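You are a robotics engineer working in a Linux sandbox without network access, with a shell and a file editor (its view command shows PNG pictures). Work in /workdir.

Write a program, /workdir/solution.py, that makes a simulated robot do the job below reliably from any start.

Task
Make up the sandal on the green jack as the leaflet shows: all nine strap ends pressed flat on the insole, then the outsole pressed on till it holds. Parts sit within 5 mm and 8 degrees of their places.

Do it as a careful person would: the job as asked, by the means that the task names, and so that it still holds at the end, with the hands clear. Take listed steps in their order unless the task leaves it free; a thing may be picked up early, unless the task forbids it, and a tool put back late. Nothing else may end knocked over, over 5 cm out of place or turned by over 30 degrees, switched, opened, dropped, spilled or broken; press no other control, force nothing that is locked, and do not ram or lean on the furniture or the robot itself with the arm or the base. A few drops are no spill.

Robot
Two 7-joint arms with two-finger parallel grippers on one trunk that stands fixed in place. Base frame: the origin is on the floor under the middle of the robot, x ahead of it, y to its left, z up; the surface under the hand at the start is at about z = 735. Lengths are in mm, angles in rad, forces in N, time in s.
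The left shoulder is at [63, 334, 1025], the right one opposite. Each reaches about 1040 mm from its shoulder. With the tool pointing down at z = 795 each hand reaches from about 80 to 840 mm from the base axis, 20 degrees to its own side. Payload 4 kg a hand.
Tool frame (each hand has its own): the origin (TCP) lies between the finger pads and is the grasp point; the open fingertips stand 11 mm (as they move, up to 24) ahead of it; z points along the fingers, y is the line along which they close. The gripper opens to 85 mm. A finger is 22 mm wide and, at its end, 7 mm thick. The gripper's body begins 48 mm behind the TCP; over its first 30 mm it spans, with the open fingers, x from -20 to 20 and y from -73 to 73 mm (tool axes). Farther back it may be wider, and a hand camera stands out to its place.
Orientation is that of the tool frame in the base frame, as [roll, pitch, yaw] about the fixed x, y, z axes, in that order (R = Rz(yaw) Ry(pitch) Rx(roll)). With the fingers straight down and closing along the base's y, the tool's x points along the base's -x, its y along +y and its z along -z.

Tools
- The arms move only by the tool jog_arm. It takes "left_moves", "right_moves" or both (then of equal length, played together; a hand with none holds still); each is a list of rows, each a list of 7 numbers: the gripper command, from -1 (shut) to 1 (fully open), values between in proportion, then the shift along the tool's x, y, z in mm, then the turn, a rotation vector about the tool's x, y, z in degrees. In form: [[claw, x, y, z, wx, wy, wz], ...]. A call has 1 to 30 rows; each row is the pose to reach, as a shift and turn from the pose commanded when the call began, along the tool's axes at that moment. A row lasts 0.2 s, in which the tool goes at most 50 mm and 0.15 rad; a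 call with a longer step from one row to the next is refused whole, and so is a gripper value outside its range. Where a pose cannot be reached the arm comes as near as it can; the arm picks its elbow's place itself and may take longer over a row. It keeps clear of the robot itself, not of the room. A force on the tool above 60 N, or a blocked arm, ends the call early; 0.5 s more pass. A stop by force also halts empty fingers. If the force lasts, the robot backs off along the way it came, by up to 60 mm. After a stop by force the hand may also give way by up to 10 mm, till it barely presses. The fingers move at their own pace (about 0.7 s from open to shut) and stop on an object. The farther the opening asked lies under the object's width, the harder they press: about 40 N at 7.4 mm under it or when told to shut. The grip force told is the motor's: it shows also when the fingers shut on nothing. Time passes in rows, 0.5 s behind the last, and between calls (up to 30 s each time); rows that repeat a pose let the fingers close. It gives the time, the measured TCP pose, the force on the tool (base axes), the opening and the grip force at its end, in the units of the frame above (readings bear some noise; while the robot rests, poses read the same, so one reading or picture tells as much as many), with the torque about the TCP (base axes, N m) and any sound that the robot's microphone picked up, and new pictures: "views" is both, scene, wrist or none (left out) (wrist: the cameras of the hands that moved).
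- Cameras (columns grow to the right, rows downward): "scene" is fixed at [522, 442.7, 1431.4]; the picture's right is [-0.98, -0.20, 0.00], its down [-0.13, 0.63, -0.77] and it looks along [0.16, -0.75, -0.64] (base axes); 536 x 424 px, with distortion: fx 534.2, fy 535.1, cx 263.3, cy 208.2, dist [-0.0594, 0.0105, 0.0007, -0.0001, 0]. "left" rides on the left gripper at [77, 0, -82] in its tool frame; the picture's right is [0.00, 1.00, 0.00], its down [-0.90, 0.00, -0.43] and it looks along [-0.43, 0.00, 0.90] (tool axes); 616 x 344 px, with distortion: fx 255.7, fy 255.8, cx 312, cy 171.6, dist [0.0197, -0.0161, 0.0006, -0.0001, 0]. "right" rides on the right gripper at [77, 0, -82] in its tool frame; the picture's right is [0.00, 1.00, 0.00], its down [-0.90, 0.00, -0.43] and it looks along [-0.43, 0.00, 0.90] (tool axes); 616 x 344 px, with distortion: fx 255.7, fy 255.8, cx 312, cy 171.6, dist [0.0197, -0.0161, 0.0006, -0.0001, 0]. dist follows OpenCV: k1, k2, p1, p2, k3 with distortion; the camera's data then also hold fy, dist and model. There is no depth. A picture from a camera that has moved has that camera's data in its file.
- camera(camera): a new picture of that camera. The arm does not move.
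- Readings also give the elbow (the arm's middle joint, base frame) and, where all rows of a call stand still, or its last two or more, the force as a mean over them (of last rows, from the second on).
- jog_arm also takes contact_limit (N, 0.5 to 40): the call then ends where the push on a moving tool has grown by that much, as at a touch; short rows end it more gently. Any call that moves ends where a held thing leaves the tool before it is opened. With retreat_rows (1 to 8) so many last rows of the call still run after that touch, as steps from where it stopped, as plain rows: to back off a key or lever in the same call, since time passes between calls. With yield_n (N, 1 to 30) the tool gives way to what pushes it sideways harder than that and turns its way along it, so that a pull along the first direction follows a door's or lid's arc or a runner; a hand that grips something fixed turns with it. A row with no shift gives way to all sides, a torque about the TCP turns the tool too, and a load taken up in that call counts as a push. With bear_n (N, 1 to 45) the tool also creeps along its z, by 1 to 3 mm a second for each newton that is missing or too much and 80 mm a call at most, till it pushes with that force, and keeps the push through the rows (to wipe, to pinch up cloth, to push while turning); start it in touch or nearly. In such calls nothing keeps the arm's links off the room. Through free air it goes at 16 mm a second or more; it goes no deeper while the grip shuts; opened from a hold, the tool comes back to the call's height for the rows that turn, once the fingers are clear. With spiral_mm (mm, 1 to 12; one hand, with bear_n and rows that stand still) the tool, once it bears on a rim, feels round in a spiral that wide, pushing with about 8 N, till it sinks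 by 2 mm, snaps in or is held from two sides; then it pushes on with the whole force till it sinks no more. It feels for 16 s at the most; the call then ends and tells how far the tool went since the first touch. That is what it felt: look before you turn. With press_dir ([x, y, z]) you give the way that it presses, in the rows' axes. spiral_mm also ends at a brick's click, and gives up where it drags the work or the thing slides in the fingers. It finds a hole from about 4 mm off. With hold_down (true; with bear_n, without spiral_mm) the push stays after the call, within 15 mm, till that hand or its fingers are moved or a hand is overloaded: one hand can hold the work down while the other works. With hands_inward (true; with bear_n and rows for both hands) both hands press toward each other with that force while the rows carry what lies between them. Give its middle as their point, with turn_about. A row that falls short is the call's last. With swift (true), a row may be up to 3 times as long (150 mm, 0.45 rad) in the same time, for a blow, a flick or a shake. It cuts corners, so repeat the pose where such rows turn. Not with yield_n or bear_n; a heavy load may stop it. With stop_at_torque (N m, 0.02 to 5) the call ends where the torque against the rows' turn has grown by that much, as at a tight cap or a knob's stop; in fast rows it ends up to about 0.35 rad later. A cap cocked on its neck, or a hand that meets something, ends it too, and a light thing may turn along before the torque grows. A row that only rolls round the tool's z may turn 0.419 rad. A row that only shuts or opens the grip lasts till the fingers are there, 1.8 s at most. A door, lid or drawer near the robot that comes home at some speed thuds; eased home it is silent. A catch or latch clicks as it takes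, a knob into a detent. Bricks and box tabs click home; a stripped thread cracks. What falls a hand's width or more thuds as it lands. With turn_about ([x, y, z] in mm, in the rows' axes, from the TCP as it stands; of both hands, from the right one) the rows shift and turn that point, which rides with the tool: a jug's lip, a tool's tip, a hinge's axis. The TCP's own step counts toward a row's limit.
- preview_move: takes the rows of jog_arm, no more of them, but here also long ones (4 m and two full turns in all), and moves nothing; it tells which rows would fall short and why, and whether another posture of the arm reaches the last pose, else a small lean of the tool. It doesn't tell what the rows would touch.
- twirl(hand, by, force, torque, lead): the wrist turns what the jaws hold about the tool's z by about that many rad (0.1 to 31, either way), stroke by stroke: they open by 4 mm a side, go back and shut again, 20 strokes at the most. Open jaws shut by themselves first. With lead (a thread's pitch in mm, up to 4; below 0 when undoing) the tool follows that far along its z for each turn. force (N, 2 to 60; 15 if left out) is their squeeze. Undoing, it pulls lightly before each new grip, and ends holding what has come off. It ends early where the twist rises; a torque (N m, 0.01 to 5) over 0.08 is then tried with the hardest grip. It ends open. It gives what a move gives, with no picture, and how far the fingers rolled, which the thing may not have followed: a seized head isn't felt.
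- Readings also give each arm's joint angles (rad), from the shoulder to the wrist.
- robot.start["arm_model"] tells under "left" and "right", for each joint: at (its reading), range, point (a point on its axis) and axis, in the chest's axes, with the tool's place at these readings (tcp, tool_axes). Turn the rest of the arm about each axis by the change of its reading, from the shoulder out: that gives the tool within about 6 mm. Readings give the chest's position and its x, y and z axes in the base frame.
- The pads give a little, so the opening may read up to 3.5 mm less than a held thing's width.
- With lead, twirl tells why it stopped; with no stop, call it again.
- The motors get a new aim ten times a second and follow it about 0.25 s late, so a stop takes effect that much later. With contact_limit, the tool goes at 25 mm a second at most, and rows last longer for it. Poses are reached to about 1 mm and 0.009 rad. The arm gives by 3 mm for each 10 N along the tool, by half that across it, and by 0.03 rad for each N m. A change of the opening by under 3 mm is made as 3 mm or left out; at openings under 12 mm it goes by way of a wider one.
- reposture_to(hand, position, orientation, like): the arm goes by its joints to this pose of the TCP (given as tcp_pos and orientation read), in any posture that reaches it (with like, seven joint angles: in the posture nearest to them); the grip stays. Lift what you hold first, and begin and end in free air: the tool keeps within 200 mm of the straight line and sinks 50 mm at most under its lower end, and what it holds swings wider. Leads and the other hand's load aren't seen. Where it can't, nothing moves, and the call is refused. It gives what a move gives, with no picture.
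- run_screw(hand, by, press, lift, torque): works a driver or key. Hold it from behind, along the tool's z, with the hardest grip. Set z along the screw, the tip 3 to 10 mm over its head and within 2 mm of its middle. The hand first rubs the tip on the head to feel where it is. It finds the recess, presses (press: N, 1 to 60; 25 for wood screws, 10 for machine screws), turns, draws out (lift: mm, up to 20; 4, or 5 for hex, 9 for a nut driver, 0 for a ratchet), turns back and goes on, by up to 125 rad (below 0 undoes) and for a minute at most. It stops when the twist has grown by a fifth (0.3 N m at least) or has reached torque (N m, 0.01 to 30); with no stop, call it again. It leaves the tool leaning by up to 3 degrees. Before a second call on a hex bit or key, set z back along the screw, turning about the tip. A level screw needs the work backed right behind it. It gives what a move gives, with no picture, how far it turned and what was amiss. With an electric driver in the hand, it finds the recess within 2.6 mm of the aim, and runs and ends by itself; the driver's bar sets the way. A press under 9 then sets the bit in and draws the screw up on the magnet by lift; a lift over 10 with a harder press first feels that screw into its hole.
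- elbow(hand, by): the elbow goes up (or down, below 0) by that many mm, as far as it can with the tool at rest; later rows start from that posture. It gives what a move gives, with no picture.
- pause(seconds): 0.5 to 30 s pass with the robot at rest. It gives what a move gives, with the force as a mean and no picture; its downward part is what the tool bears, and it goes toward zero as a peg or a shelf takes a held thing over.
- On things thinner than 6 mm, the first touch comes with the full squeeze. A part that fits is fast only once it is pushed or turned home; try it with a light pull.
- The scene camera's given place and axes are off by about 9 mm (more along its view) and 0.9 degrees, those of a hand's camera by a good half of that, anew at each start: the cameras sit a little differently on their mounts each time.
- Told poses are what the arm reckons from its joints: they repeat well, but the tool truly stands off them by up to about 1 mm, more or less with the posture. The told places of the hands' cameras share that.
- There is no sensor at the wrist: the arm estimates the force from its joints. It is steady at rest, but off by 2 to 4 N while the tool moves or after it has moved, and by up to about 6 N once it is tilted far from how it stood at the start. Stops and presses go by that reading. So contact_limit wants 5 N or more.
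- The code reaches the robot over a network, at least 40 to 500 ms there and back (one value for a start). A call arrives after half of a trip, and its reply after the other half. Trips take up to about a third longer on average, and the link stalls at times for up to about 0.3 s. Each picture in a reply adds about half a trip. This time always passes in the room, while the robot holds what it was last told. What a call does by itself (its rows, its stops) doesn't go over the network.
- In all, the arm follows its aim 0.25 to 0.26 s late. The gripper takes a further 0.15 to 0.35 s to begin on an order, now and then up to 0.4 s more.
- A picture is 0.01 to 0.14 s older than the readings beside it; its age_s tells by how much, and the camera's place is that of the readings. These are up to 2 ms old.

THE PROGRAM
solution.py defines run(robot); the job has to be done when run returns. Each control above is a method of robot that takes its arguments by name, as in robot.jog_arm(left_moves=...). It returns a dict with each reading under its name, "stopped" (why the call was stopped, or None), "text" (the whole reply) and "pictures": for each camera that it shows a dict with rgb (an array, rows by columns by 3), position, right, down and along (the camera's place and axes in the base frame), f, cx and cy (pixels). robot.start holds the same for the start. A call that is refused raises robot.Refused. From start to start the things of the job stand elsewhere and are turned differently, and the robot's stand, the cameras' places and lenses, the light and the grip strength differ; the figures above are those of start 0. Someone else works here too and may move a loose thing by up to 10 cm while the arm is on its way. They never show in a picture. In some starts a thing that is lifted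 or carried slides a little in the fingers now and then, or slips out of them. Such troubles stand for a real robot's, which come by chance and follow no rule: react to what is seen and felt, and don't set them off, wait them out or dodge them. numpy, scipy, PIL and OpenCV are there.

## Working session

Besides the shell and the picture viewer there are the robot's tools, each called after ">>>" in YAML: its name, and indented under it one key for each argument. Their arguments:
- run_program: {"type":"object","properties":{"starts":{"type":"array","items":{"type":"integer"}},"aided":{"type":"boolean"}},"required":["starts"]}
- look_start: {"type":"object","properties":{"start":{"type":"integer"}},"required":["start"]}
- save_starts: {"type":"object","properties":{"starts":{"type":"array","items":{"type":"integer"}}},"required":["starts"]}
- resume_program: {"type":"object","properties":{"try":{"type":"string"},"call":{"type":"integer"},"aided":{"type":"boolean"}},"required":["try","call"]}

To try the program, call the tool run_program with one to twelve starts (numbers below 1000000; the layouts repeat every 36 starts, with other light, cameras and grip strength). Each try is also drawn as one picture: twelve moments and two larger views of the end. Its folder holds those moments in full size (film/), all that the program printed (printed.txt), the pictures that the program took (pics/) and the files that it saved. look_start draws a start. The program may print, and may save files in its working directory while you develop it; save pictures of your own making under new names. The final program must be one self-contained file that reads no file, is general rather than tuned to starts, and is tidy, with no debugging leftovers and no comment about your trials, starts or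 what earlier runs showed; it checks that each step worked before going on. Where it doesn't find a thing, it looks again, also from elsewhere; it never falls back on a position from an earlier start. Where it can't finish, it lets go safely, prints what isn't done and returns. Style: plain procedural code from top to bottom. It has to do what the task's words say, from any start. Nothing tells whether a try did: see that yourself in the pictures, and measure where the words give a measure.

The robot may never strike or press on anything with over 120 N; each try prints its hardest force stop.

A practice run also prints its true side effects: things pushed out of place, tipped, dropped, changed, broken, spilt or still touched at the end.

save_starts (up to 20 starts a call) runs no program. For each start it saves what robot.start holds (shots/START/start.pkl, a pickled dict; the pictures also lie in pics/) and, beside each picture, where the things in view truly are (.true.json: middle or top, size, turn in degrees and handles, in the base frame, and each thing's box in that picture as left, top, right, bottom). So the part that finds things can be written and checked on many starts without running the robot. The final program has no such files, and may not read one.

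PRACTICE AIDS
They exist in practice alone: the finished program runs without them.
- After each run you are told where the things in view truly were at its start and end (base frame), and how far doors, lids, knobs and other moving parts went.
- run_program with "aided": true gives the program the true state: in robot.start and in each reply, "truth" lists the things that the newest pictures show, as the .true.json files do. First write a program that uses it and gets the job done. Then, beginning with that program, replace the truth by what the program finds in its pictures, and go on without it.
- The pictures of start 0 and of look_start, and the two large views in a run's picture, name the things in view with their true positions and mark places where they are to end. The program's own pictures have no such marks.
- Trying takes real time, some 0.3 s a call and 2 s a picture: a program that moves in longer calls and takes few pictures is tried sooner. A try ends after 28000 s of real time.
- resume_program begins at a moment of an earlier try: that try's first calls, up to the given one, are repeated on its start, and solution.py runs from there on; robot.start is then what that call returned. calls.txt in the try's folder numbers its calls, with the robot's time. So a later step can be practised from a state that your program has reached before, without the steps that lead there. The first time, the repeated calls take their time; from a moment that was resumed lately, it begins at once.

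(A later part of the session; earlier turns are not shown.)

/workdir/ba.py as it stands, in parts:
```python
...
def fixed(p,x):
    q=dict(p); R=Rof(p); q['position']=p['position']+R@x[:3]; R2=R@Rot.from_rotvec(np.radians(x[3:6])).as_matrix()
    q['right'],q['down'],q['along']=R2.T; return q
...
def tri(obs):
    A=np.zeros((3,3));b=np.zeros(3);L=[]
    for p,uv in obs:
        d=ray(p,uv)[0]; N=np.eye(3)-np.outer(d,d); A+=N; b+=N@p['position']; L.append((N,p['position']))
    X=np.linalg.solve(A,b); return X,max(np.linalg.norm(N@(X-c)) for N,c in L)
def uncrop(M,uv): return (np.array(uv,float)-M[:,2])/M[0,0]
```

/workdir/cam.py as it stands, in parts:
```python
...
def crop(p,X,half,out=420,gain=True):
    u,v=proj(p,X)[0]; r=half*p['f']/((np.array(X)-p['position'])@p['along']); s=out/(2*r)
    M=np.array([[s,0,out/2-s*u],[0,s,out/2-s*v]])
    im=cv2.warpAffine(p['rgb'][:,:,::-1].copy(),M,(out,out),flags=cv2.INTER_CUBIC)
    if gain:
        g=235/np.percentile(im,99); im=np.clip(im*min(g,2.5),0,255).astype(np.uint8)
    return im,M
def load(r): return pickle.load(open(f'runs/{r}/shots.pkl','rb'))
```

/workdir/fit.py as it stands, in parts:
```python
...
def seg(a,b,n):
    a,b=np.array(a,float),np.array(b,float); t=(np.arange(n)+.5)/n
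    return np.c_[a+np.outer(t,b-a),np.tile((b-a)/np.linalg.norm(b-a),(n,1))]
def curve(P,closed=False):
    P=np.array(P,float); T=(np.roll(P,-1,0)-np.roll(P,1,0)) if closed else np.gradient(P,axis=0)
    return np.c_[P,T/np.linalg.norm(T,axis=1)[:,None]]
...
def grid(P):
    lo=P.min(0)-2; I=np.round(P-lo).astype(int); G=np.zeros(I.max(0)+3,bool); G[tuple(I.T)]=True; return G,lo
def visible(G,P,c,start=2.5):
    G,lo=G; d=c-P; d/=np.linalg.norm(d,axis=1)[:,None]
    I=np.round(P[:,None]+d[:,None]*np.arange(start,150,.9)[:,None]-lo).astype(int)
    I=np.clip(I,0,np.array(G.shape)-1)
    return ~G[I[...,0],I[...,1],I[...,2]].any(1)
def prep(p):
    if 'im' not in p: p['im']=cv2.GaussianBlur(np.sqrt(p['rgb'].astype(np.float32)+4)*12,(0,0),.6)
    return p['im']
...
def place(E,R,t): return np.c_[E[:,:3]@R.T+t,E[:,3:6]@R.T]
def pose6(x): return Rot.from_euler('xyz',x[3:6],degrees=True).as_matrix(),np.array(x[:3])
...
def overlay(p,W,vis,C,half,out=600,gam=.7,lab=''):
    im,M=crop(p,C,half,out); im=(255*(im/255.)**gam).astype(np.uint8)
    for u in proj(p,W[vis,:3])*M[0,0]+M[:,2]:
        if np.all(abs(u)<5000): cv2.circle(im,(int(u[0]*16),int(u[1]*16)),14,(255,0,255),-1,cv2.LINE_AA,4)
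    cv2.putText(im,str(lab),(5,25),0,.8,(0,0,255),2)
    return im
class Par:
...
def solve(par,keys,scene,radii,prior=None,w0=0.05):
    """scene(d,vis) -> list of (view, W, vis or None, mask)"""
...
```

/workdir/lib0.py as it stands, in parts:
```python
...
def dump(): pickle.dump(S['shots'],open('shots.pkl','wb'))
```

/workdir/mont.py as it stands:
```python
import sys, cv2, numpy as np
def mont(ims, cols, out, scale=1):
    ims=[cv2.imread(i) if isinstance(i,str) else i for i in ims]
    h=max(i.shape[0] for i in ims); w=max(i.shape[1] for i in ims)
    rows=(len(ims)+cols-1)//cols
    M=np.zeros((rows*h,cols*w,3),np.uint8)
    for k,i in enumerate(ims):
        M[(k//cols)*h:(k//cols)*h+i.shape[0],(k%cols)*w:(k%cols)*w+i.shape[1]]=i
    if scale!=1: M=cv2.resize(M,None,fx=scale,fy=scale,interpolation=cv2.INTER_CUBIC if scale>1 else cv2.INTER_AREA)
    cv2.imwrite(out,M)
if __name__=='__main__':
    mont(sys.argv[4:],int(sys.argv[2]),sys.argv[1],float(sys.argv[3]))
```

View /workdir/v/a.png

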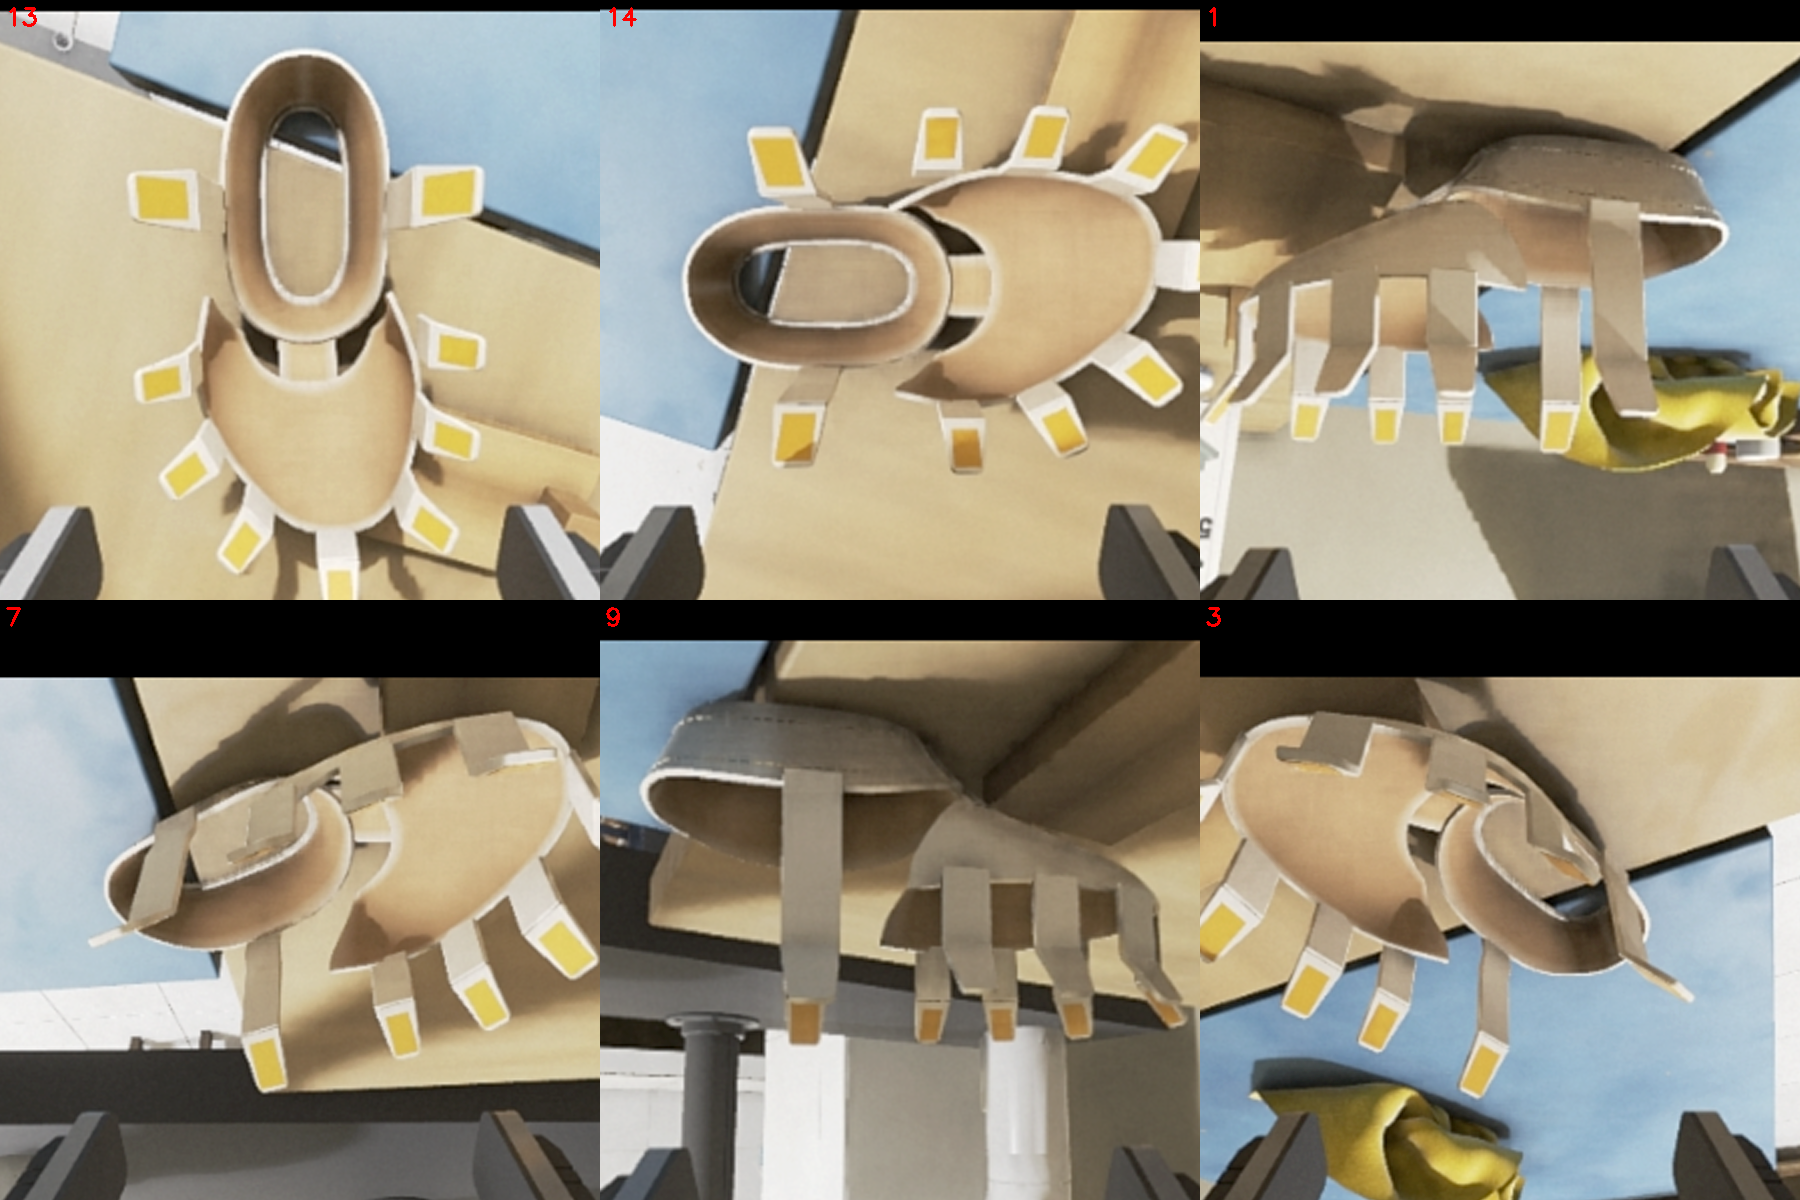

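```bash
cd /workdir; cat > t.py <<'E'
from fit import *
S=load('006_start29'); J=pickle.load(open('jack.pkl','rb'))
S=[fixed(p,J[p['hand']]) for p in S]
R,t=pose6([405,97,769.5,0,0,-65])
M={i:crop(S[i],[405,97,780],88,600)[1] for i in range(17)}
D=dict(heel={13:(305,52),14:(86,280),1:(525,232),9:(43,192)},front={13:(307,340),14:(350,285),7:(352,232),3:(240,245)},
cm={13:(207,296),14:(297,393),7:(331,369),1:(326,286)},cp={13:(390,292),14:(292,207),9:(307,286),3:(247,361)},rear={13:(308,384),14:(392,287),7:(389,227),3:(207,228)},
s9a={9:(184,169),7:(157,221)},s9b={9:(241,172),7:(196,207)},s1a={9:(343,268),7:(255,192)},s1b={9:(390,268),7:(297,181)},s2a={9:(433,277),7:(342,152)},s2b={9:(478,276),7:(386,134)},s3a={7:(455,119),9:(516,284)},
s8a={1:(439,203)},tip9={13:(483,190),14:(167,128),9:(211,401)},tip8={13:(128,197),14:(192,466),7:(271,491)},tip7={13:(136,386),14:(367,472),7:(406,456)},tip1={13:(485,352),14:(341,108),3:(171,447)},
g8={13:(162,196),14:(197,435),7:(265,461)},g7={13:(161,383),14:(365,447),7:(401,431)})
for k,v in D.items():
    if len(v)>1:
        x,e=tri([(S[i],uncrop(M[i],uv)) for i,uv in v.items()]); print(k,(R.T@(x-t)).round(1),round(e,1))
def onz(i,uv,z):
    d=ray(S[i],uncrop(M[i],uv))[0]; c=S[i]['position']; return (R.T@(c+d*(769.5+z-c[2])/d[2]-t)).round(1)
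for z,L in ((-17,[(305,52),(250,80),(225,140),(227,220),(240,300),(307,340),(372,305),(387,220),(385,130),(360,75)]),(-34,[(305,110),(272,130),(263,200),(272,280),(307,303),(340,280),(348,200),(340,130)]),(14,[(207,296),(203,360),(213,430),(245,480),(290,517),(330,532),(380,515),(410,460),(417,400),(410,345),(390,292)])):
    print(z,[list(map(float,onz(13,uv,z)[:2])) for uv in L])
E
python3 t.py
```

```text
heel [-72.2   1.9 -16.3] 2.5
front [16.9  4.1 -4.4] 3.4
cm [ -1.5 -26.3  16.3] 0.5
cp [-2.5 25.5 16.7] 0.6
rear [29.   4.   0.8] 2.8
s9a [-33.1  29.3  -9.2] 0.6
s9b [-19.9  28.  -10.2] 0.1
s1a [ 4.8 36.  15. ] 1.5
s1b [15.7 34.7 14.3] 0.2
s2a [26.8 36.5 16.1] 1.2
s2b [37.4 36.6 15.6] 0.1
s3a [50.6 32.5 14.8] 0.7
tip9 [-27.   39.8  49.5] 0.5
tip8 [-26.7 -36.1  50.1] 0.8
tip7 [ 16.5 -39.3  46.7] 0.4
tip1 [ 8.9 43.8 46.6] 0.6
g8 [-26.9 -31.   41.6] 0.4
g7 [ 16.9 -34.8  40.7] 0.5
-17 [[-71.8, 2.1], [-64.4, -14.9], [-47.5, -23.4], [-23.4, -23.8], [2.5, -20.6], [16.4, 2.1], [4.6, 24.3], [-22.9, 28.5], [-49.8, 27.1], [-65.4, 19.0]]
-34 [[-59.1, 2.0], [-53.1, -9.3], [-30.6, -13.0], [-3.0, -10.5], [5.5, 2.2], [-2.7, 14.4], [-30.2, 16.9], [-52.8, 13.9]]
14 [[-1.7, -26.6], [16.9, -28.8], [38.7, -27.0], [55.2, -17.8], [68.1, -3.9], [73.4, 8.9], [67.6, 24.8], [49.0, 33.6], [29.7, 34.9], [13.0, 32.1], [-2.3, 25.8]]
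```

```bash
cd /workdir; cat >> fit.py <<'E'
from scipy.interpolate import CubicSpline
def spl(P,n,closed=False):
    P=np.array(P,float)
    if closed: return CubicSpline(np.arange(len(P)+1),np.concatenate([P,P[:1]]),bc_type='periodic')(np.arange(n)*len(P)/n)
    return CubicSpline(np.arange(len(P)),P)(np.linspace(0,len(P)-1,n))
def unit(v): return v/(np.linalg.norm(v,axis=-1,keepdims=True)+1e-9)
def surf(G):
    N=unit(np.cross(np.gradient(G,axis=0),np.gradient(G,axis=1))); return np.concatenate([G,N],-1).reshape(-1,6)
def withcontour(E,Sf,c,tol=.05):
    v=unit(c-Sf[:,:3]); return np.vstack([E,np.c_[Sf[:,:3],unit(np.cross(Sf[:,3:],v))]]), np.r_[np.ones(len(E),bool),abs((Sf[:,3:]*v).sum(1))<tol]
E
cat > mupper.py <<'E'
from fit import *
S=load('006_start29'); J=pickle.load(open('jack.pkl','rb')); ST=pickle.load(open('straps.pkl','rb'))
V=S[:17]
a=np.arange(12)*np.pi/6
def sup(cx,cy,rx,ry,e=2.6): return np.c_[cx+rx*np.sign(np.cos(a))*abs(np.cos(a))**(2/e),cy+ry*np.sign(np.sin(a))*abs(np.sin(a))**(2/e)]
PIV=np.array([v[:2] for v in ST.values()]); AX=np.array([np.degrees(np.arctan2(v[6],-v[7]))+180 for v in ST.values()])
# heading = outward direction
HD=np.array([np.degrees(np.arctan2(-v[6],v[7])) for v in ST.values()])
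par=Par(pose=[405,97,769.5,0,0,-65],left=J['left'],top=sup(-27,1.5,44.5,26.5),bot=sup(-27,1.5,33.5,16.5),mid=sup(-27,1.5,39.5,22.5),cz=[-34.5,-11,2.2],
 rim=[(-1.5,-26.3),(17,-29.5),(39,-26.5),(56,-17),(68,-4),(73.5,9),(67.6,24),(50,33),(30,35),(13,32),(-2.5,25.5)],rz=[16.3,2.],
 rear=[(3,-25,4),(12,-19,-4),(21,-9,-7),(23,2,-7.5),(21,13,-7),(12,22,-4),(3,25,4)],
 keel=[(45,5,0),(62,7,6)],tee=[-6,10],
 piv=PIV,hd=HD,low=[14,14,14,14,14,14,14,-13,-13],w=[11,14],L=[14.5,18.5],taper=[.75,1.6,0.],glue=[.15,.85,.62,.55],zp=[34.8],foot=np.zeros(9))
def shape(d,dense=False):
    E=[];SF=[];OC=[]
    n=72; z0,z1,th=d['cz']
    def ring(P,z,n=n): return np.c_[spl(P,n,True),np.full(n,z)]
    def inset(C,t,closed=True):
        e=curve(C,closed); return C+t*np.c_[-e[:,4],e[:,3],0*e[:,0]]
    T,B=ring(d['top'],z1),ring(d['bot'],z0)
    E+=[curve(T,True),curve(inset(T,th),True),curve(B,True)[::2],curve(inset(B,th),True)[::2]]
    def col(n,m): return spl([ring(d['bot'],z0,n),ring(d['mid'],(z0+z1)/2,n),ring(d['top'],z1,n)],m)
    SF.append(surf(col(120,8)))
    rim=np.c_[d['rim'],np.full(len(d['rim']),d['rz'][0])]; Rm=spl(rim,60)
    rear=np.vstack([rim[0],d['rear'],rim[-1]]); Re=spl(rear,30)
    E+=[curve(Rm),curve(inset(Rm,d['rz'][1],False)),curve(Re)]
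    def vamp(n,m):
        r=spl(rim,2*n-1); A,Bv=r[:n],r[::-1][:n]; keel=spl([rear[4],*d['keel'],rim[5]],n)
        u=np.linspace(0,np.pi,m)[:,None]; s=np.linspace(0,1,n)[:,None,None]
        mid=(A+Bv)[:,None]/2; G=mid+(A-Bv)[:,None]/2*np.cos(u)+(keel[:,None]-mid)*np.sin(u)**.8
        return G+(spl(rear,m)-G[0])*(1-s)**3
    SF.append(surf(vamp(16,40)[:-1]))
    for y in d['tee']: E.append(seg((16,y,-10.5),(22,y,-7.5),3))
    for k in range(9):
        h=np.radians(d['hd'][k]); o=np.array([np.cos(h),np.sin(h),0]); s=np.array([-o[1],o[0],0]); z=np.array([0,0,1.])
        p=np.r_[d['piv'][k],d['zp']]; w=d['w'][k//7]/2; L=d['L'][k//7]; tp,t,_=d['taper']; f=o*np.sin(np.radians(35))+z*np.cos(np.radians(35)); nn=np.cross(s,f)
        nn=nn*np.sign(nn@o); lo=p+z*(d['low'][k]-p[2])+o*d['foot'][k]; m=6 if k<7 else 14
        for sg in (-1,1):
            E+=[seg(lo+sg*w*s,p+sg*w*s,m),seg(p+sg*w*s,p+f*L+sg*w*tp*s,6)]
        g=d['glue']; q=p-nn*t/2
        E+=[seg(p+f*L-w*tp*s,p+f*L+w*tp*s,3),seg(lo-w*s,lo+w*s,3),seg(p-w*s,p+w*s,3)]
        for sg in (-1,1): E.append(seg(q+f*L*g[0]+sg*w*g[2]*s,q+f*L*g[1]+sg*w*g[3]*s,4))
        for j in (0,1): E.append(seg(q+f*L*g[j]-w*g[2+j]*s,q+f*L*g[j]+w*g[2+j]*s,2))
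        if dense:
            u,v=[x.reshape(-1,1) for x in np.meshgrid(np.linspace(0,1,70),np.linspace(-.9,.9,22))]
            for e in (-.4,.4): OC+=[lo+(p-lo)*u+v*w*s+o*e,p+f*L*u+v*w*s*(1-u*(1-tp))+nn*e]
    if dense:
        for G,sg in ((col(400,50),1),(vamp(130,200)[:-1],1)):
            s_=surf(G); sg=np.sign(((s_[:,:3]-s_[:,:3].mean(0)-[0,0,5])*s_[:,3:]).sum(1).mean())
            OC+=[s_[:,:3]-sg*e*s_[:,3:] for e in (.7,1.4)]
        return np.vstack(OC)
    return np.vstack(E),np.vstack(SF)
def scene(d,vis):
    R,t=pose6(d['pose']); E,Sf=shape(d); E,Sf=place(E,R,t),place(Sf,R,t); out=[]
    if vis: G=grid(shape(d,True))
    for p in V:
        p=fixed(p,d[p['hand']]); W,v=withcontour(E,Sf,p['position'],.03)
        if vis:
            I=np.nonzero(v)[0]; v[I]=visible(G,(W[I,:3]-t)@R,R.T@(p['position']-t),2.5 )
        out.append((p,W,v,True))
    return out
def prior(d):
    r=[(d['piv']-PIV).ravel()*3,(d['hd']-HD)*1]
    for k in ('top','bot','mid'): P=d[k]; r.append(.2*(np.roll(P,1,0)-2*P+np.roll(P,-1,0)).ravel())
    return np.concatenate(r)
if __name__=='__main__':
    import sys,os
    for p in V: prep(p)
    if len(sys.argv)>1: par.d.update(pickle.load(open('upper.pkl','rb')))
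    solve(par,[k for k in par.d if k not in ('left',)],scene,[4,3,2.5,2] if len(sys.argv)==1 else eval(sys.argv[1]),prior,w0=.3)
    for k,v in par.d.items(): print(k,v.round(1).tolist())
    pickle.dump(par.d,open('upper.pkl','wb'))
    sc=scene(par.d,True)
    mont([overlay(*sc[i][:3],[405,97,780],88,600,lab=i) for i in (14,1,9,7,3,10)],3,'v/a.png')
E
time python3 mupper.py
```

```text
r 4 n 9813 rms 0.81
r 3 n 10017 rms 0.639
r 2.5 n 9931 rms 0.541
r 2 n 9925 rms 0.459
pose [405.2, 97.8, 768.9, 0.2, 0.0, -64.7]
left [1.0, -0.8, -6.6, -0.7, -0.2, 0.3]
top [[18.2, 1.1], [12.9, 17.2], [-2.3, 26.4], [-26.4, 26.8], [-49.3, 25.6], [-65.9, 15.1], [-70.5, 1.5], [-66.4, -12.1], [-50.5, -22.8], [-26.9, -25.8], [-2.0, -23.7], [12.9, -14.5]]
bot [[5.2, 1.3], [1.8, 10.2], [-9.7, 16.2], [-26.9, 18.4], [-44.7, 15.8], [-56.2, 10.8], [-60.0, 1.3], [-56.5, -7.5], [-44.8, -13.7], [-27.1, -14.6], [-9.2, -13.5], [2.0, -7.7]]
mid [[14.6, 2.0], [9.8, 13.6], [-5.7, 21.0], [-26.9, 23.6], [-47.7, 20.9], [-61.3, 12.7], [-66.5, 1.2], [-61.6, -10.0], [-47.7, -17.8], [-27.0, -20.7], [-5.4, -18.0], [9.4, -11.5]]
cz [-33.4, -10.7, 1.6]
rim [[-2.1, -26.5], [18.0, -29.9], [40.0, -26.3], [55.4, -17.6], [71.3, -1.9], [72.3, 10.0], [69.5, 22.4], [50.4, 32.1], [30.2, 34.3], [16.3, 33.0], [-2.4, 25.1]]
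rz [17.3, 1.6]
rear [[4.1, -26.4, 1.6], [12.8, -19.8, -4.7], [23.3, -11.5, -6.2], [23.8, 2.5, -5.0], [21.1, 11.9, -5.4], [11.4, 23.7, -2.5], [2.4, 26.6, 3.7]]
keel [[42.7, 4.0, 0.6], [61.9, 8.6, 5.9]]
tee [-8.4, 11.2]
piv [[10.3, 33.5], [33.0, 33.6], [56.5, 29.6], [72.4, 9.7], [59.7, -13.2], [39.8, -26.1], [17.2, -30.2], [-25.9, -25.0], [-25.9, 27.8]]
hd [90.3, 86.7, 70.6, 0.5, -49.9, -64.7, -89.6, -90.5, 90.3]
low [14.8, 15.5, 15.1, 14.7, 16.1, 14.0, 15.6, -12.9, -13.1]
w [12.3, 14.5]
L [14.3, 17.4]
taper [0.7, 0.2, 0.0]
glue [0.2, 1.0, 0.6, 0.6]
zp [35.4]
foot [-0.5, 1.0, 1.1, 0.2, 1.2, 1.2, 0.7, 0.5, -0.0]
real	1m48.644s
user	2m57.604s
sys	0m0.677s
```

View /workdir/v/a.png

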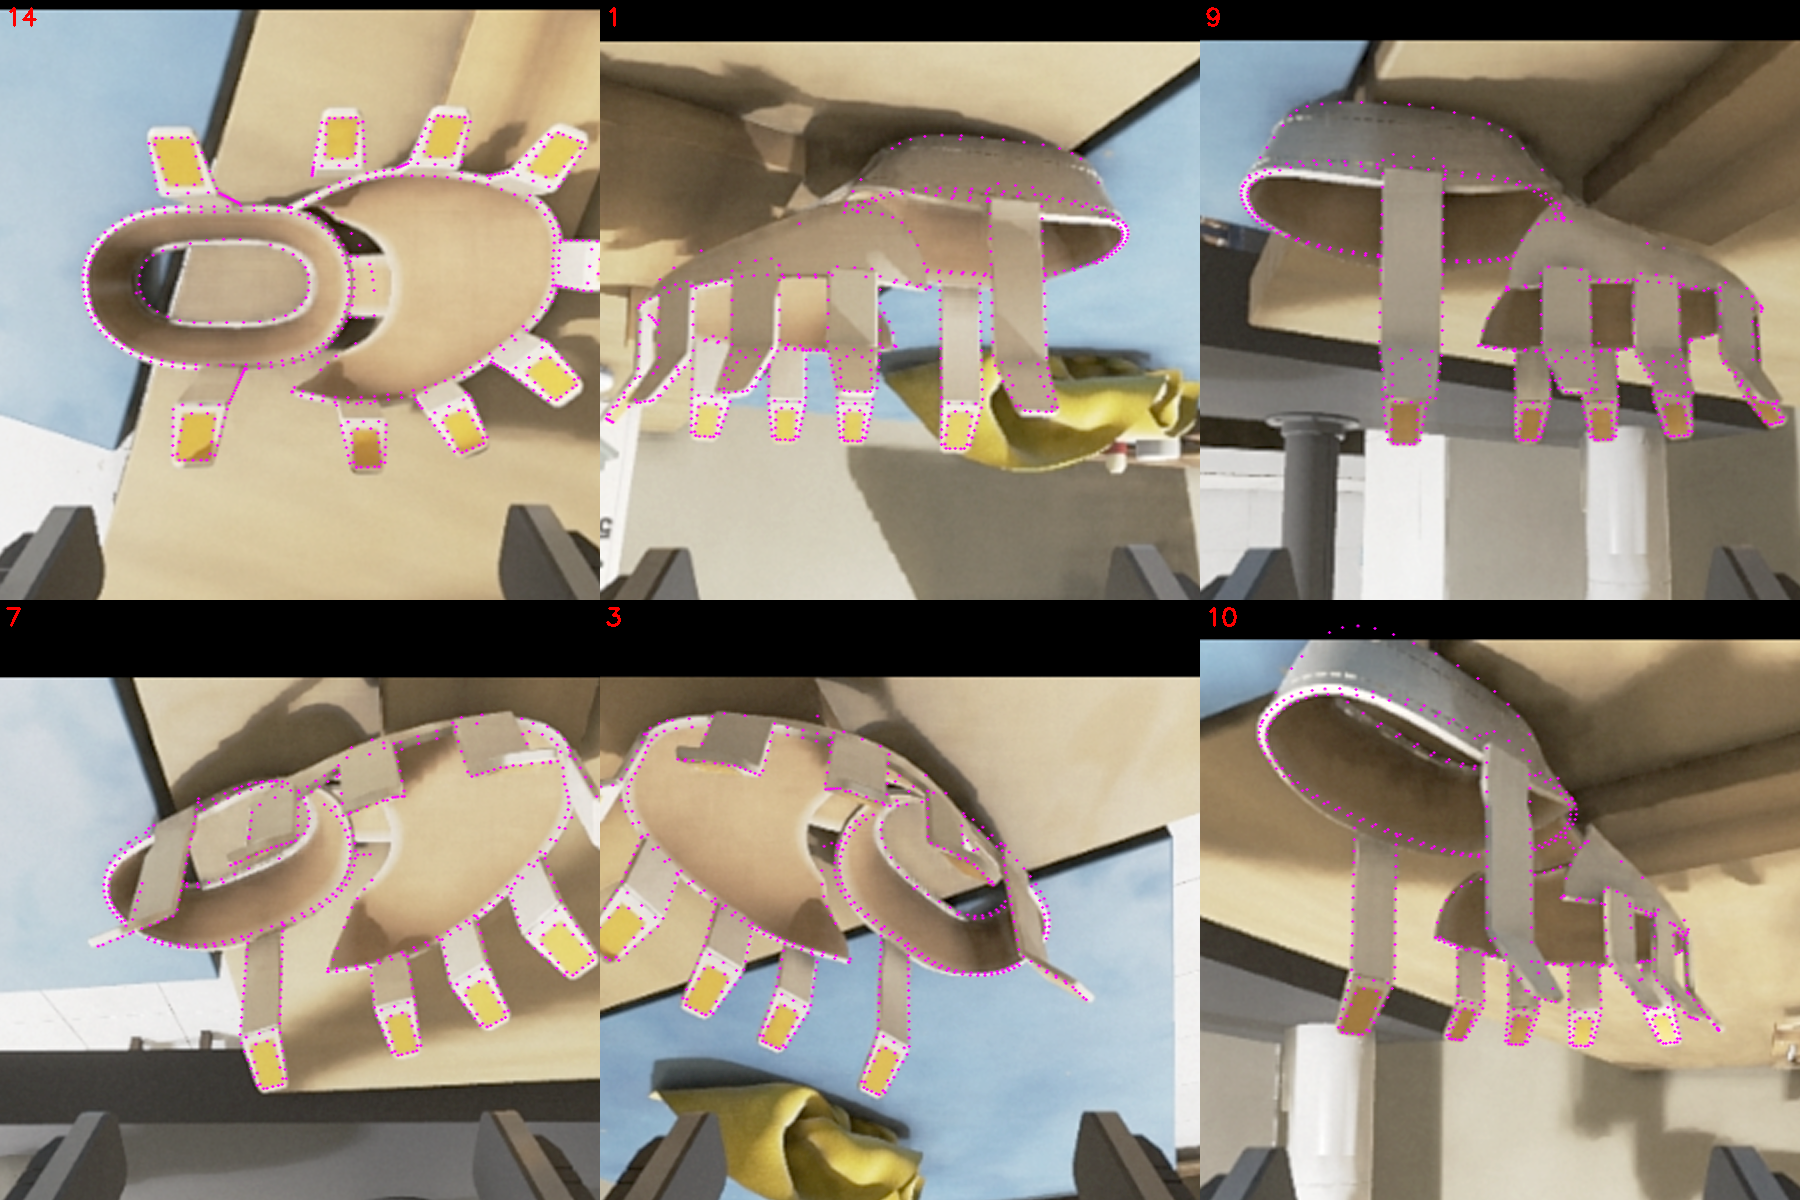

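```bash
cd /workdir; export OMP_NUM_THREADS=1 OPENBLAS_NUM_THREADS=1; python3 - <<'E'
import pickle,numpy as np
d=pickle.load(open('upper.pkl','rb'))
d['rear']=np.array([(4,-26,7),(14,-21,1),(24.5,-11,-1.5),(28.5,2,-1.5),(24.5,14,-1.5),(14,22.5,1),(3,25.5,7.)])
d['keel']=np.array([(46,5,2.),(63,8,7)])
d['glue']=np.array([.25,.9,.6,.55]); d['taper']=np.array([.75,1.8,0]); d['L']=np.array([15,18.5]); d['zp']=np.array([34.8]); d['pose']=np.array([405.2,97.5,769.4,0,0,-64.8])
pickle.dump(d,open('upper.pkl','wb'))
E
sed -i 's/seg((16,y,-10.5),(22,y,-7.5),3)/seg((18,y,-9),(26,y,-3.5),4)/; s/r=\[(d\[.piv.\]-PIV).ravel()\*3,/r=[(d["pose"][2:5]-[769.4,0,0])*30,(d["taper"][1:2]-1.8)*30,(d["piv"]-PIV).ravel()*3,/' mupper.py; time python3 mupper.py "[3,2.5,2,1.5]"
```

```text
r 3 n 9971 rms 0.632
r 2.5 n 9992 rms 0.554
r 2 n 9977 rms 0.47
r 1.5 n 10030 rms 0.431
pose [405.1, 97.7, 769.4, 0.0, 0.0, -64.7]
left [1.0, -0.8, -6.6, -0.7, -0.2, 0.3]
top [[18.3, 1.2], [12.9, 17.5], [-3.8, 27.0], [-26.5, 26.4], [-48.3, 26.0], [-65.6, 15.8], [-70.5, 1.8], [-66.3, -12.2], [-50.4, -22.6], [-26.6, -26.0], [-2.6, -23.9], [12.6, -14.5]]
bot [[5.2, 1.3], [1.6, 10.5], [-10.3, 17.1], [-26.9, 18.6], [-44.0, 16.3], [-56.2, 11.2], [-60.1, 1.6], [-56.4, -7.6], [-44.4, -13.5], [-27.4, -14.4], [-10.3, -13.5], [1.6, -7.7]]
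mid [[14.8, 1.6], [9.6, 13.8], [-5.9, 21.7], [-26.5, 23.2], [-46.7, 20.1], [-60.9, 12.2], [-66.2, 1.1], [-61.0, -9.5], [-46.5, -17.2], [-26.6, -21.4], [-5.9, -19.0], [9.6, -11.0]]
cz [-33.9, -11.0, 1.6]
rim [[-1.7, -27.3], [20.5, -30.2], [40.6, -26.1], [55.1, -18.1], [70.5, -2.9], [72.4, 10.2], [69.3, 22.7], [51.0, 32.3], [31.2, 34.6], [17.4, 33.5], [-2.6, 25.4]]
rz [17.0, 1.9]
rear [[3.0, -26.0, 3.8], [12.0, -20.5, 0.8], [25.0, -10.6, -2.9], [28.3, 2.0, -0.4], [24.9, 13.3, -1.9], [12.0, 23.1, -0.4], [2.2, 26.3, 4.1]]
keel [[45.3, 3.7, 1.3], [62.5, 8.5, 5.6]]
tee [-8.4, 11.3]
piv [[10.3, 33.7], [32.9, 33.8], [56.6, 29.8], [72.5, 9.6], [59.7, -13.3], [39.9, -26.3], [17.2, -30.4], [-25.9, -25.0], [-25.9, 27.6]]
hd [90.6, 86.6, 70.7, 0.2, -50.1, -65.0, -89.5, -90.7, 90.4]
low [14.4, 15.2, 14.9, 13.3, 15.6, 13.1, 15.4, -13.9, -12.3]
w [12.3, 14.4]
L [14.3, 17.7]
taper [0.7, 1.7, -0.0]
glue [0.2, 1.0, 0.6, 0.6]
zp [34.5]
foot [-0.6, 0.8, 1.0, -0.7, 1.0, 0.9, 0.7, 0.3, 0.3]
real	2m5.621s
user	1m30.839s
sys	0m0.725s
```

View /workdir/v/a.png

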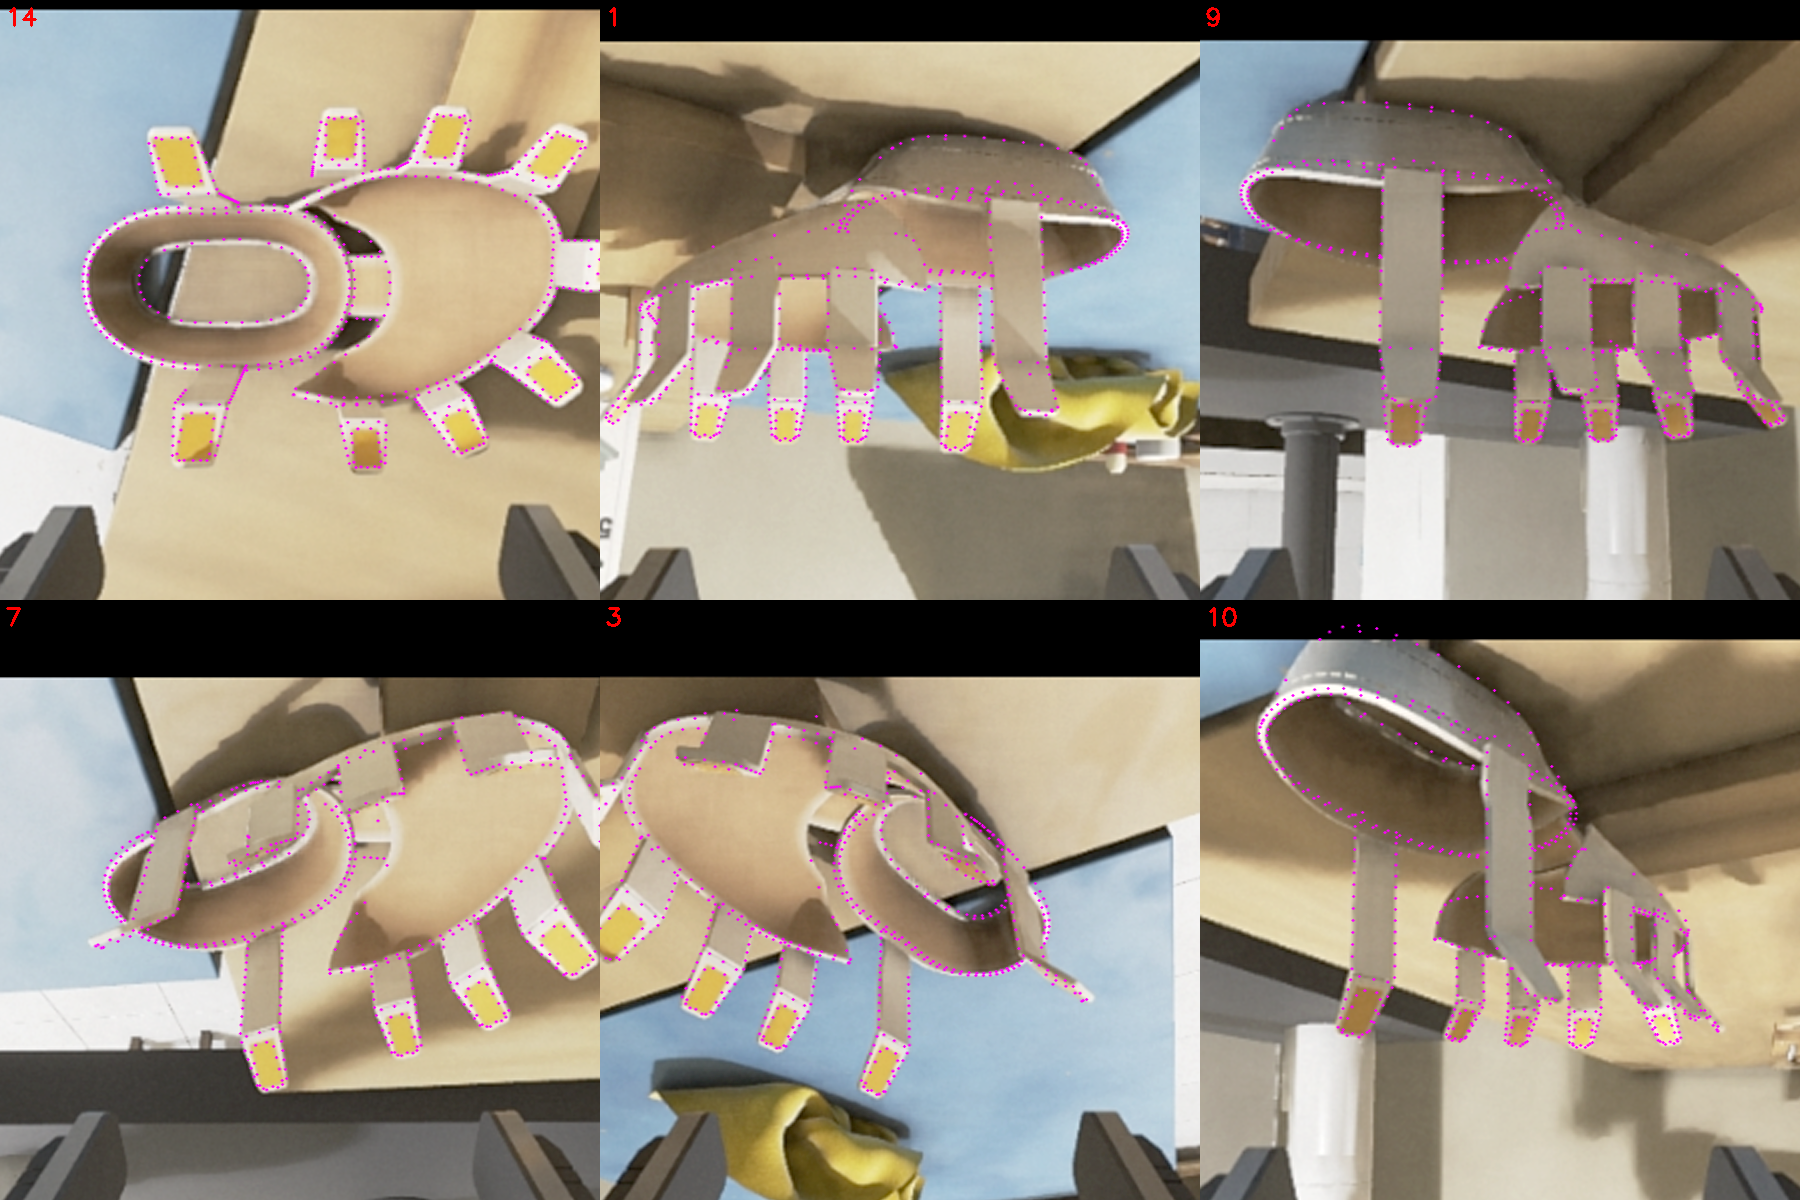

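```bash
cd /workdir; cat > t.py <<'E'
from fit import *
S=load('006_start29'); J=pickle.load(open('jack.pkl','rb'))
S=[fixed(p,J[p['hand']]) for p in S]
R,t=pose6([638,-256,786.5,0,0,-30])
ims=[]
for i,C in [(j,t) for j in (28,35,34,37,30,29,23)]+[(38,[794,-232,749]),(39,[794,-232,749]),(35,[794,-232,749]),(41,[747,3,742]),(40,[747,3,742])]:
    print(i,(R.T@(S[i]['position']-t)).round())
    im=crop(S[i],C,90,450)[0]; im=(255*(im/255.)**.8).astype(np.uint8); cv2.putText(im,str(i),(5,25),0,.8,(0,0,255),2); ims.append(im)
mont(ims,4,'v/a.png')
E
python3 t.py
```

```text
28 [  2.   1. 194.]
35 [ -0.   2. 193.]
34 [  94. -164.   93.]
37 [   0. -231.   68.]
30 [-47.  81. 168.]
29 [-144.    0.  127.]
23 [-272.  295.  110.]
38 [ 11. -35. 112.]
39 [123. -35. 125.]
35 [ -0.   2. 193.]
41 [-12. 147. 125.]
40 [-109.  121.  113.]
```

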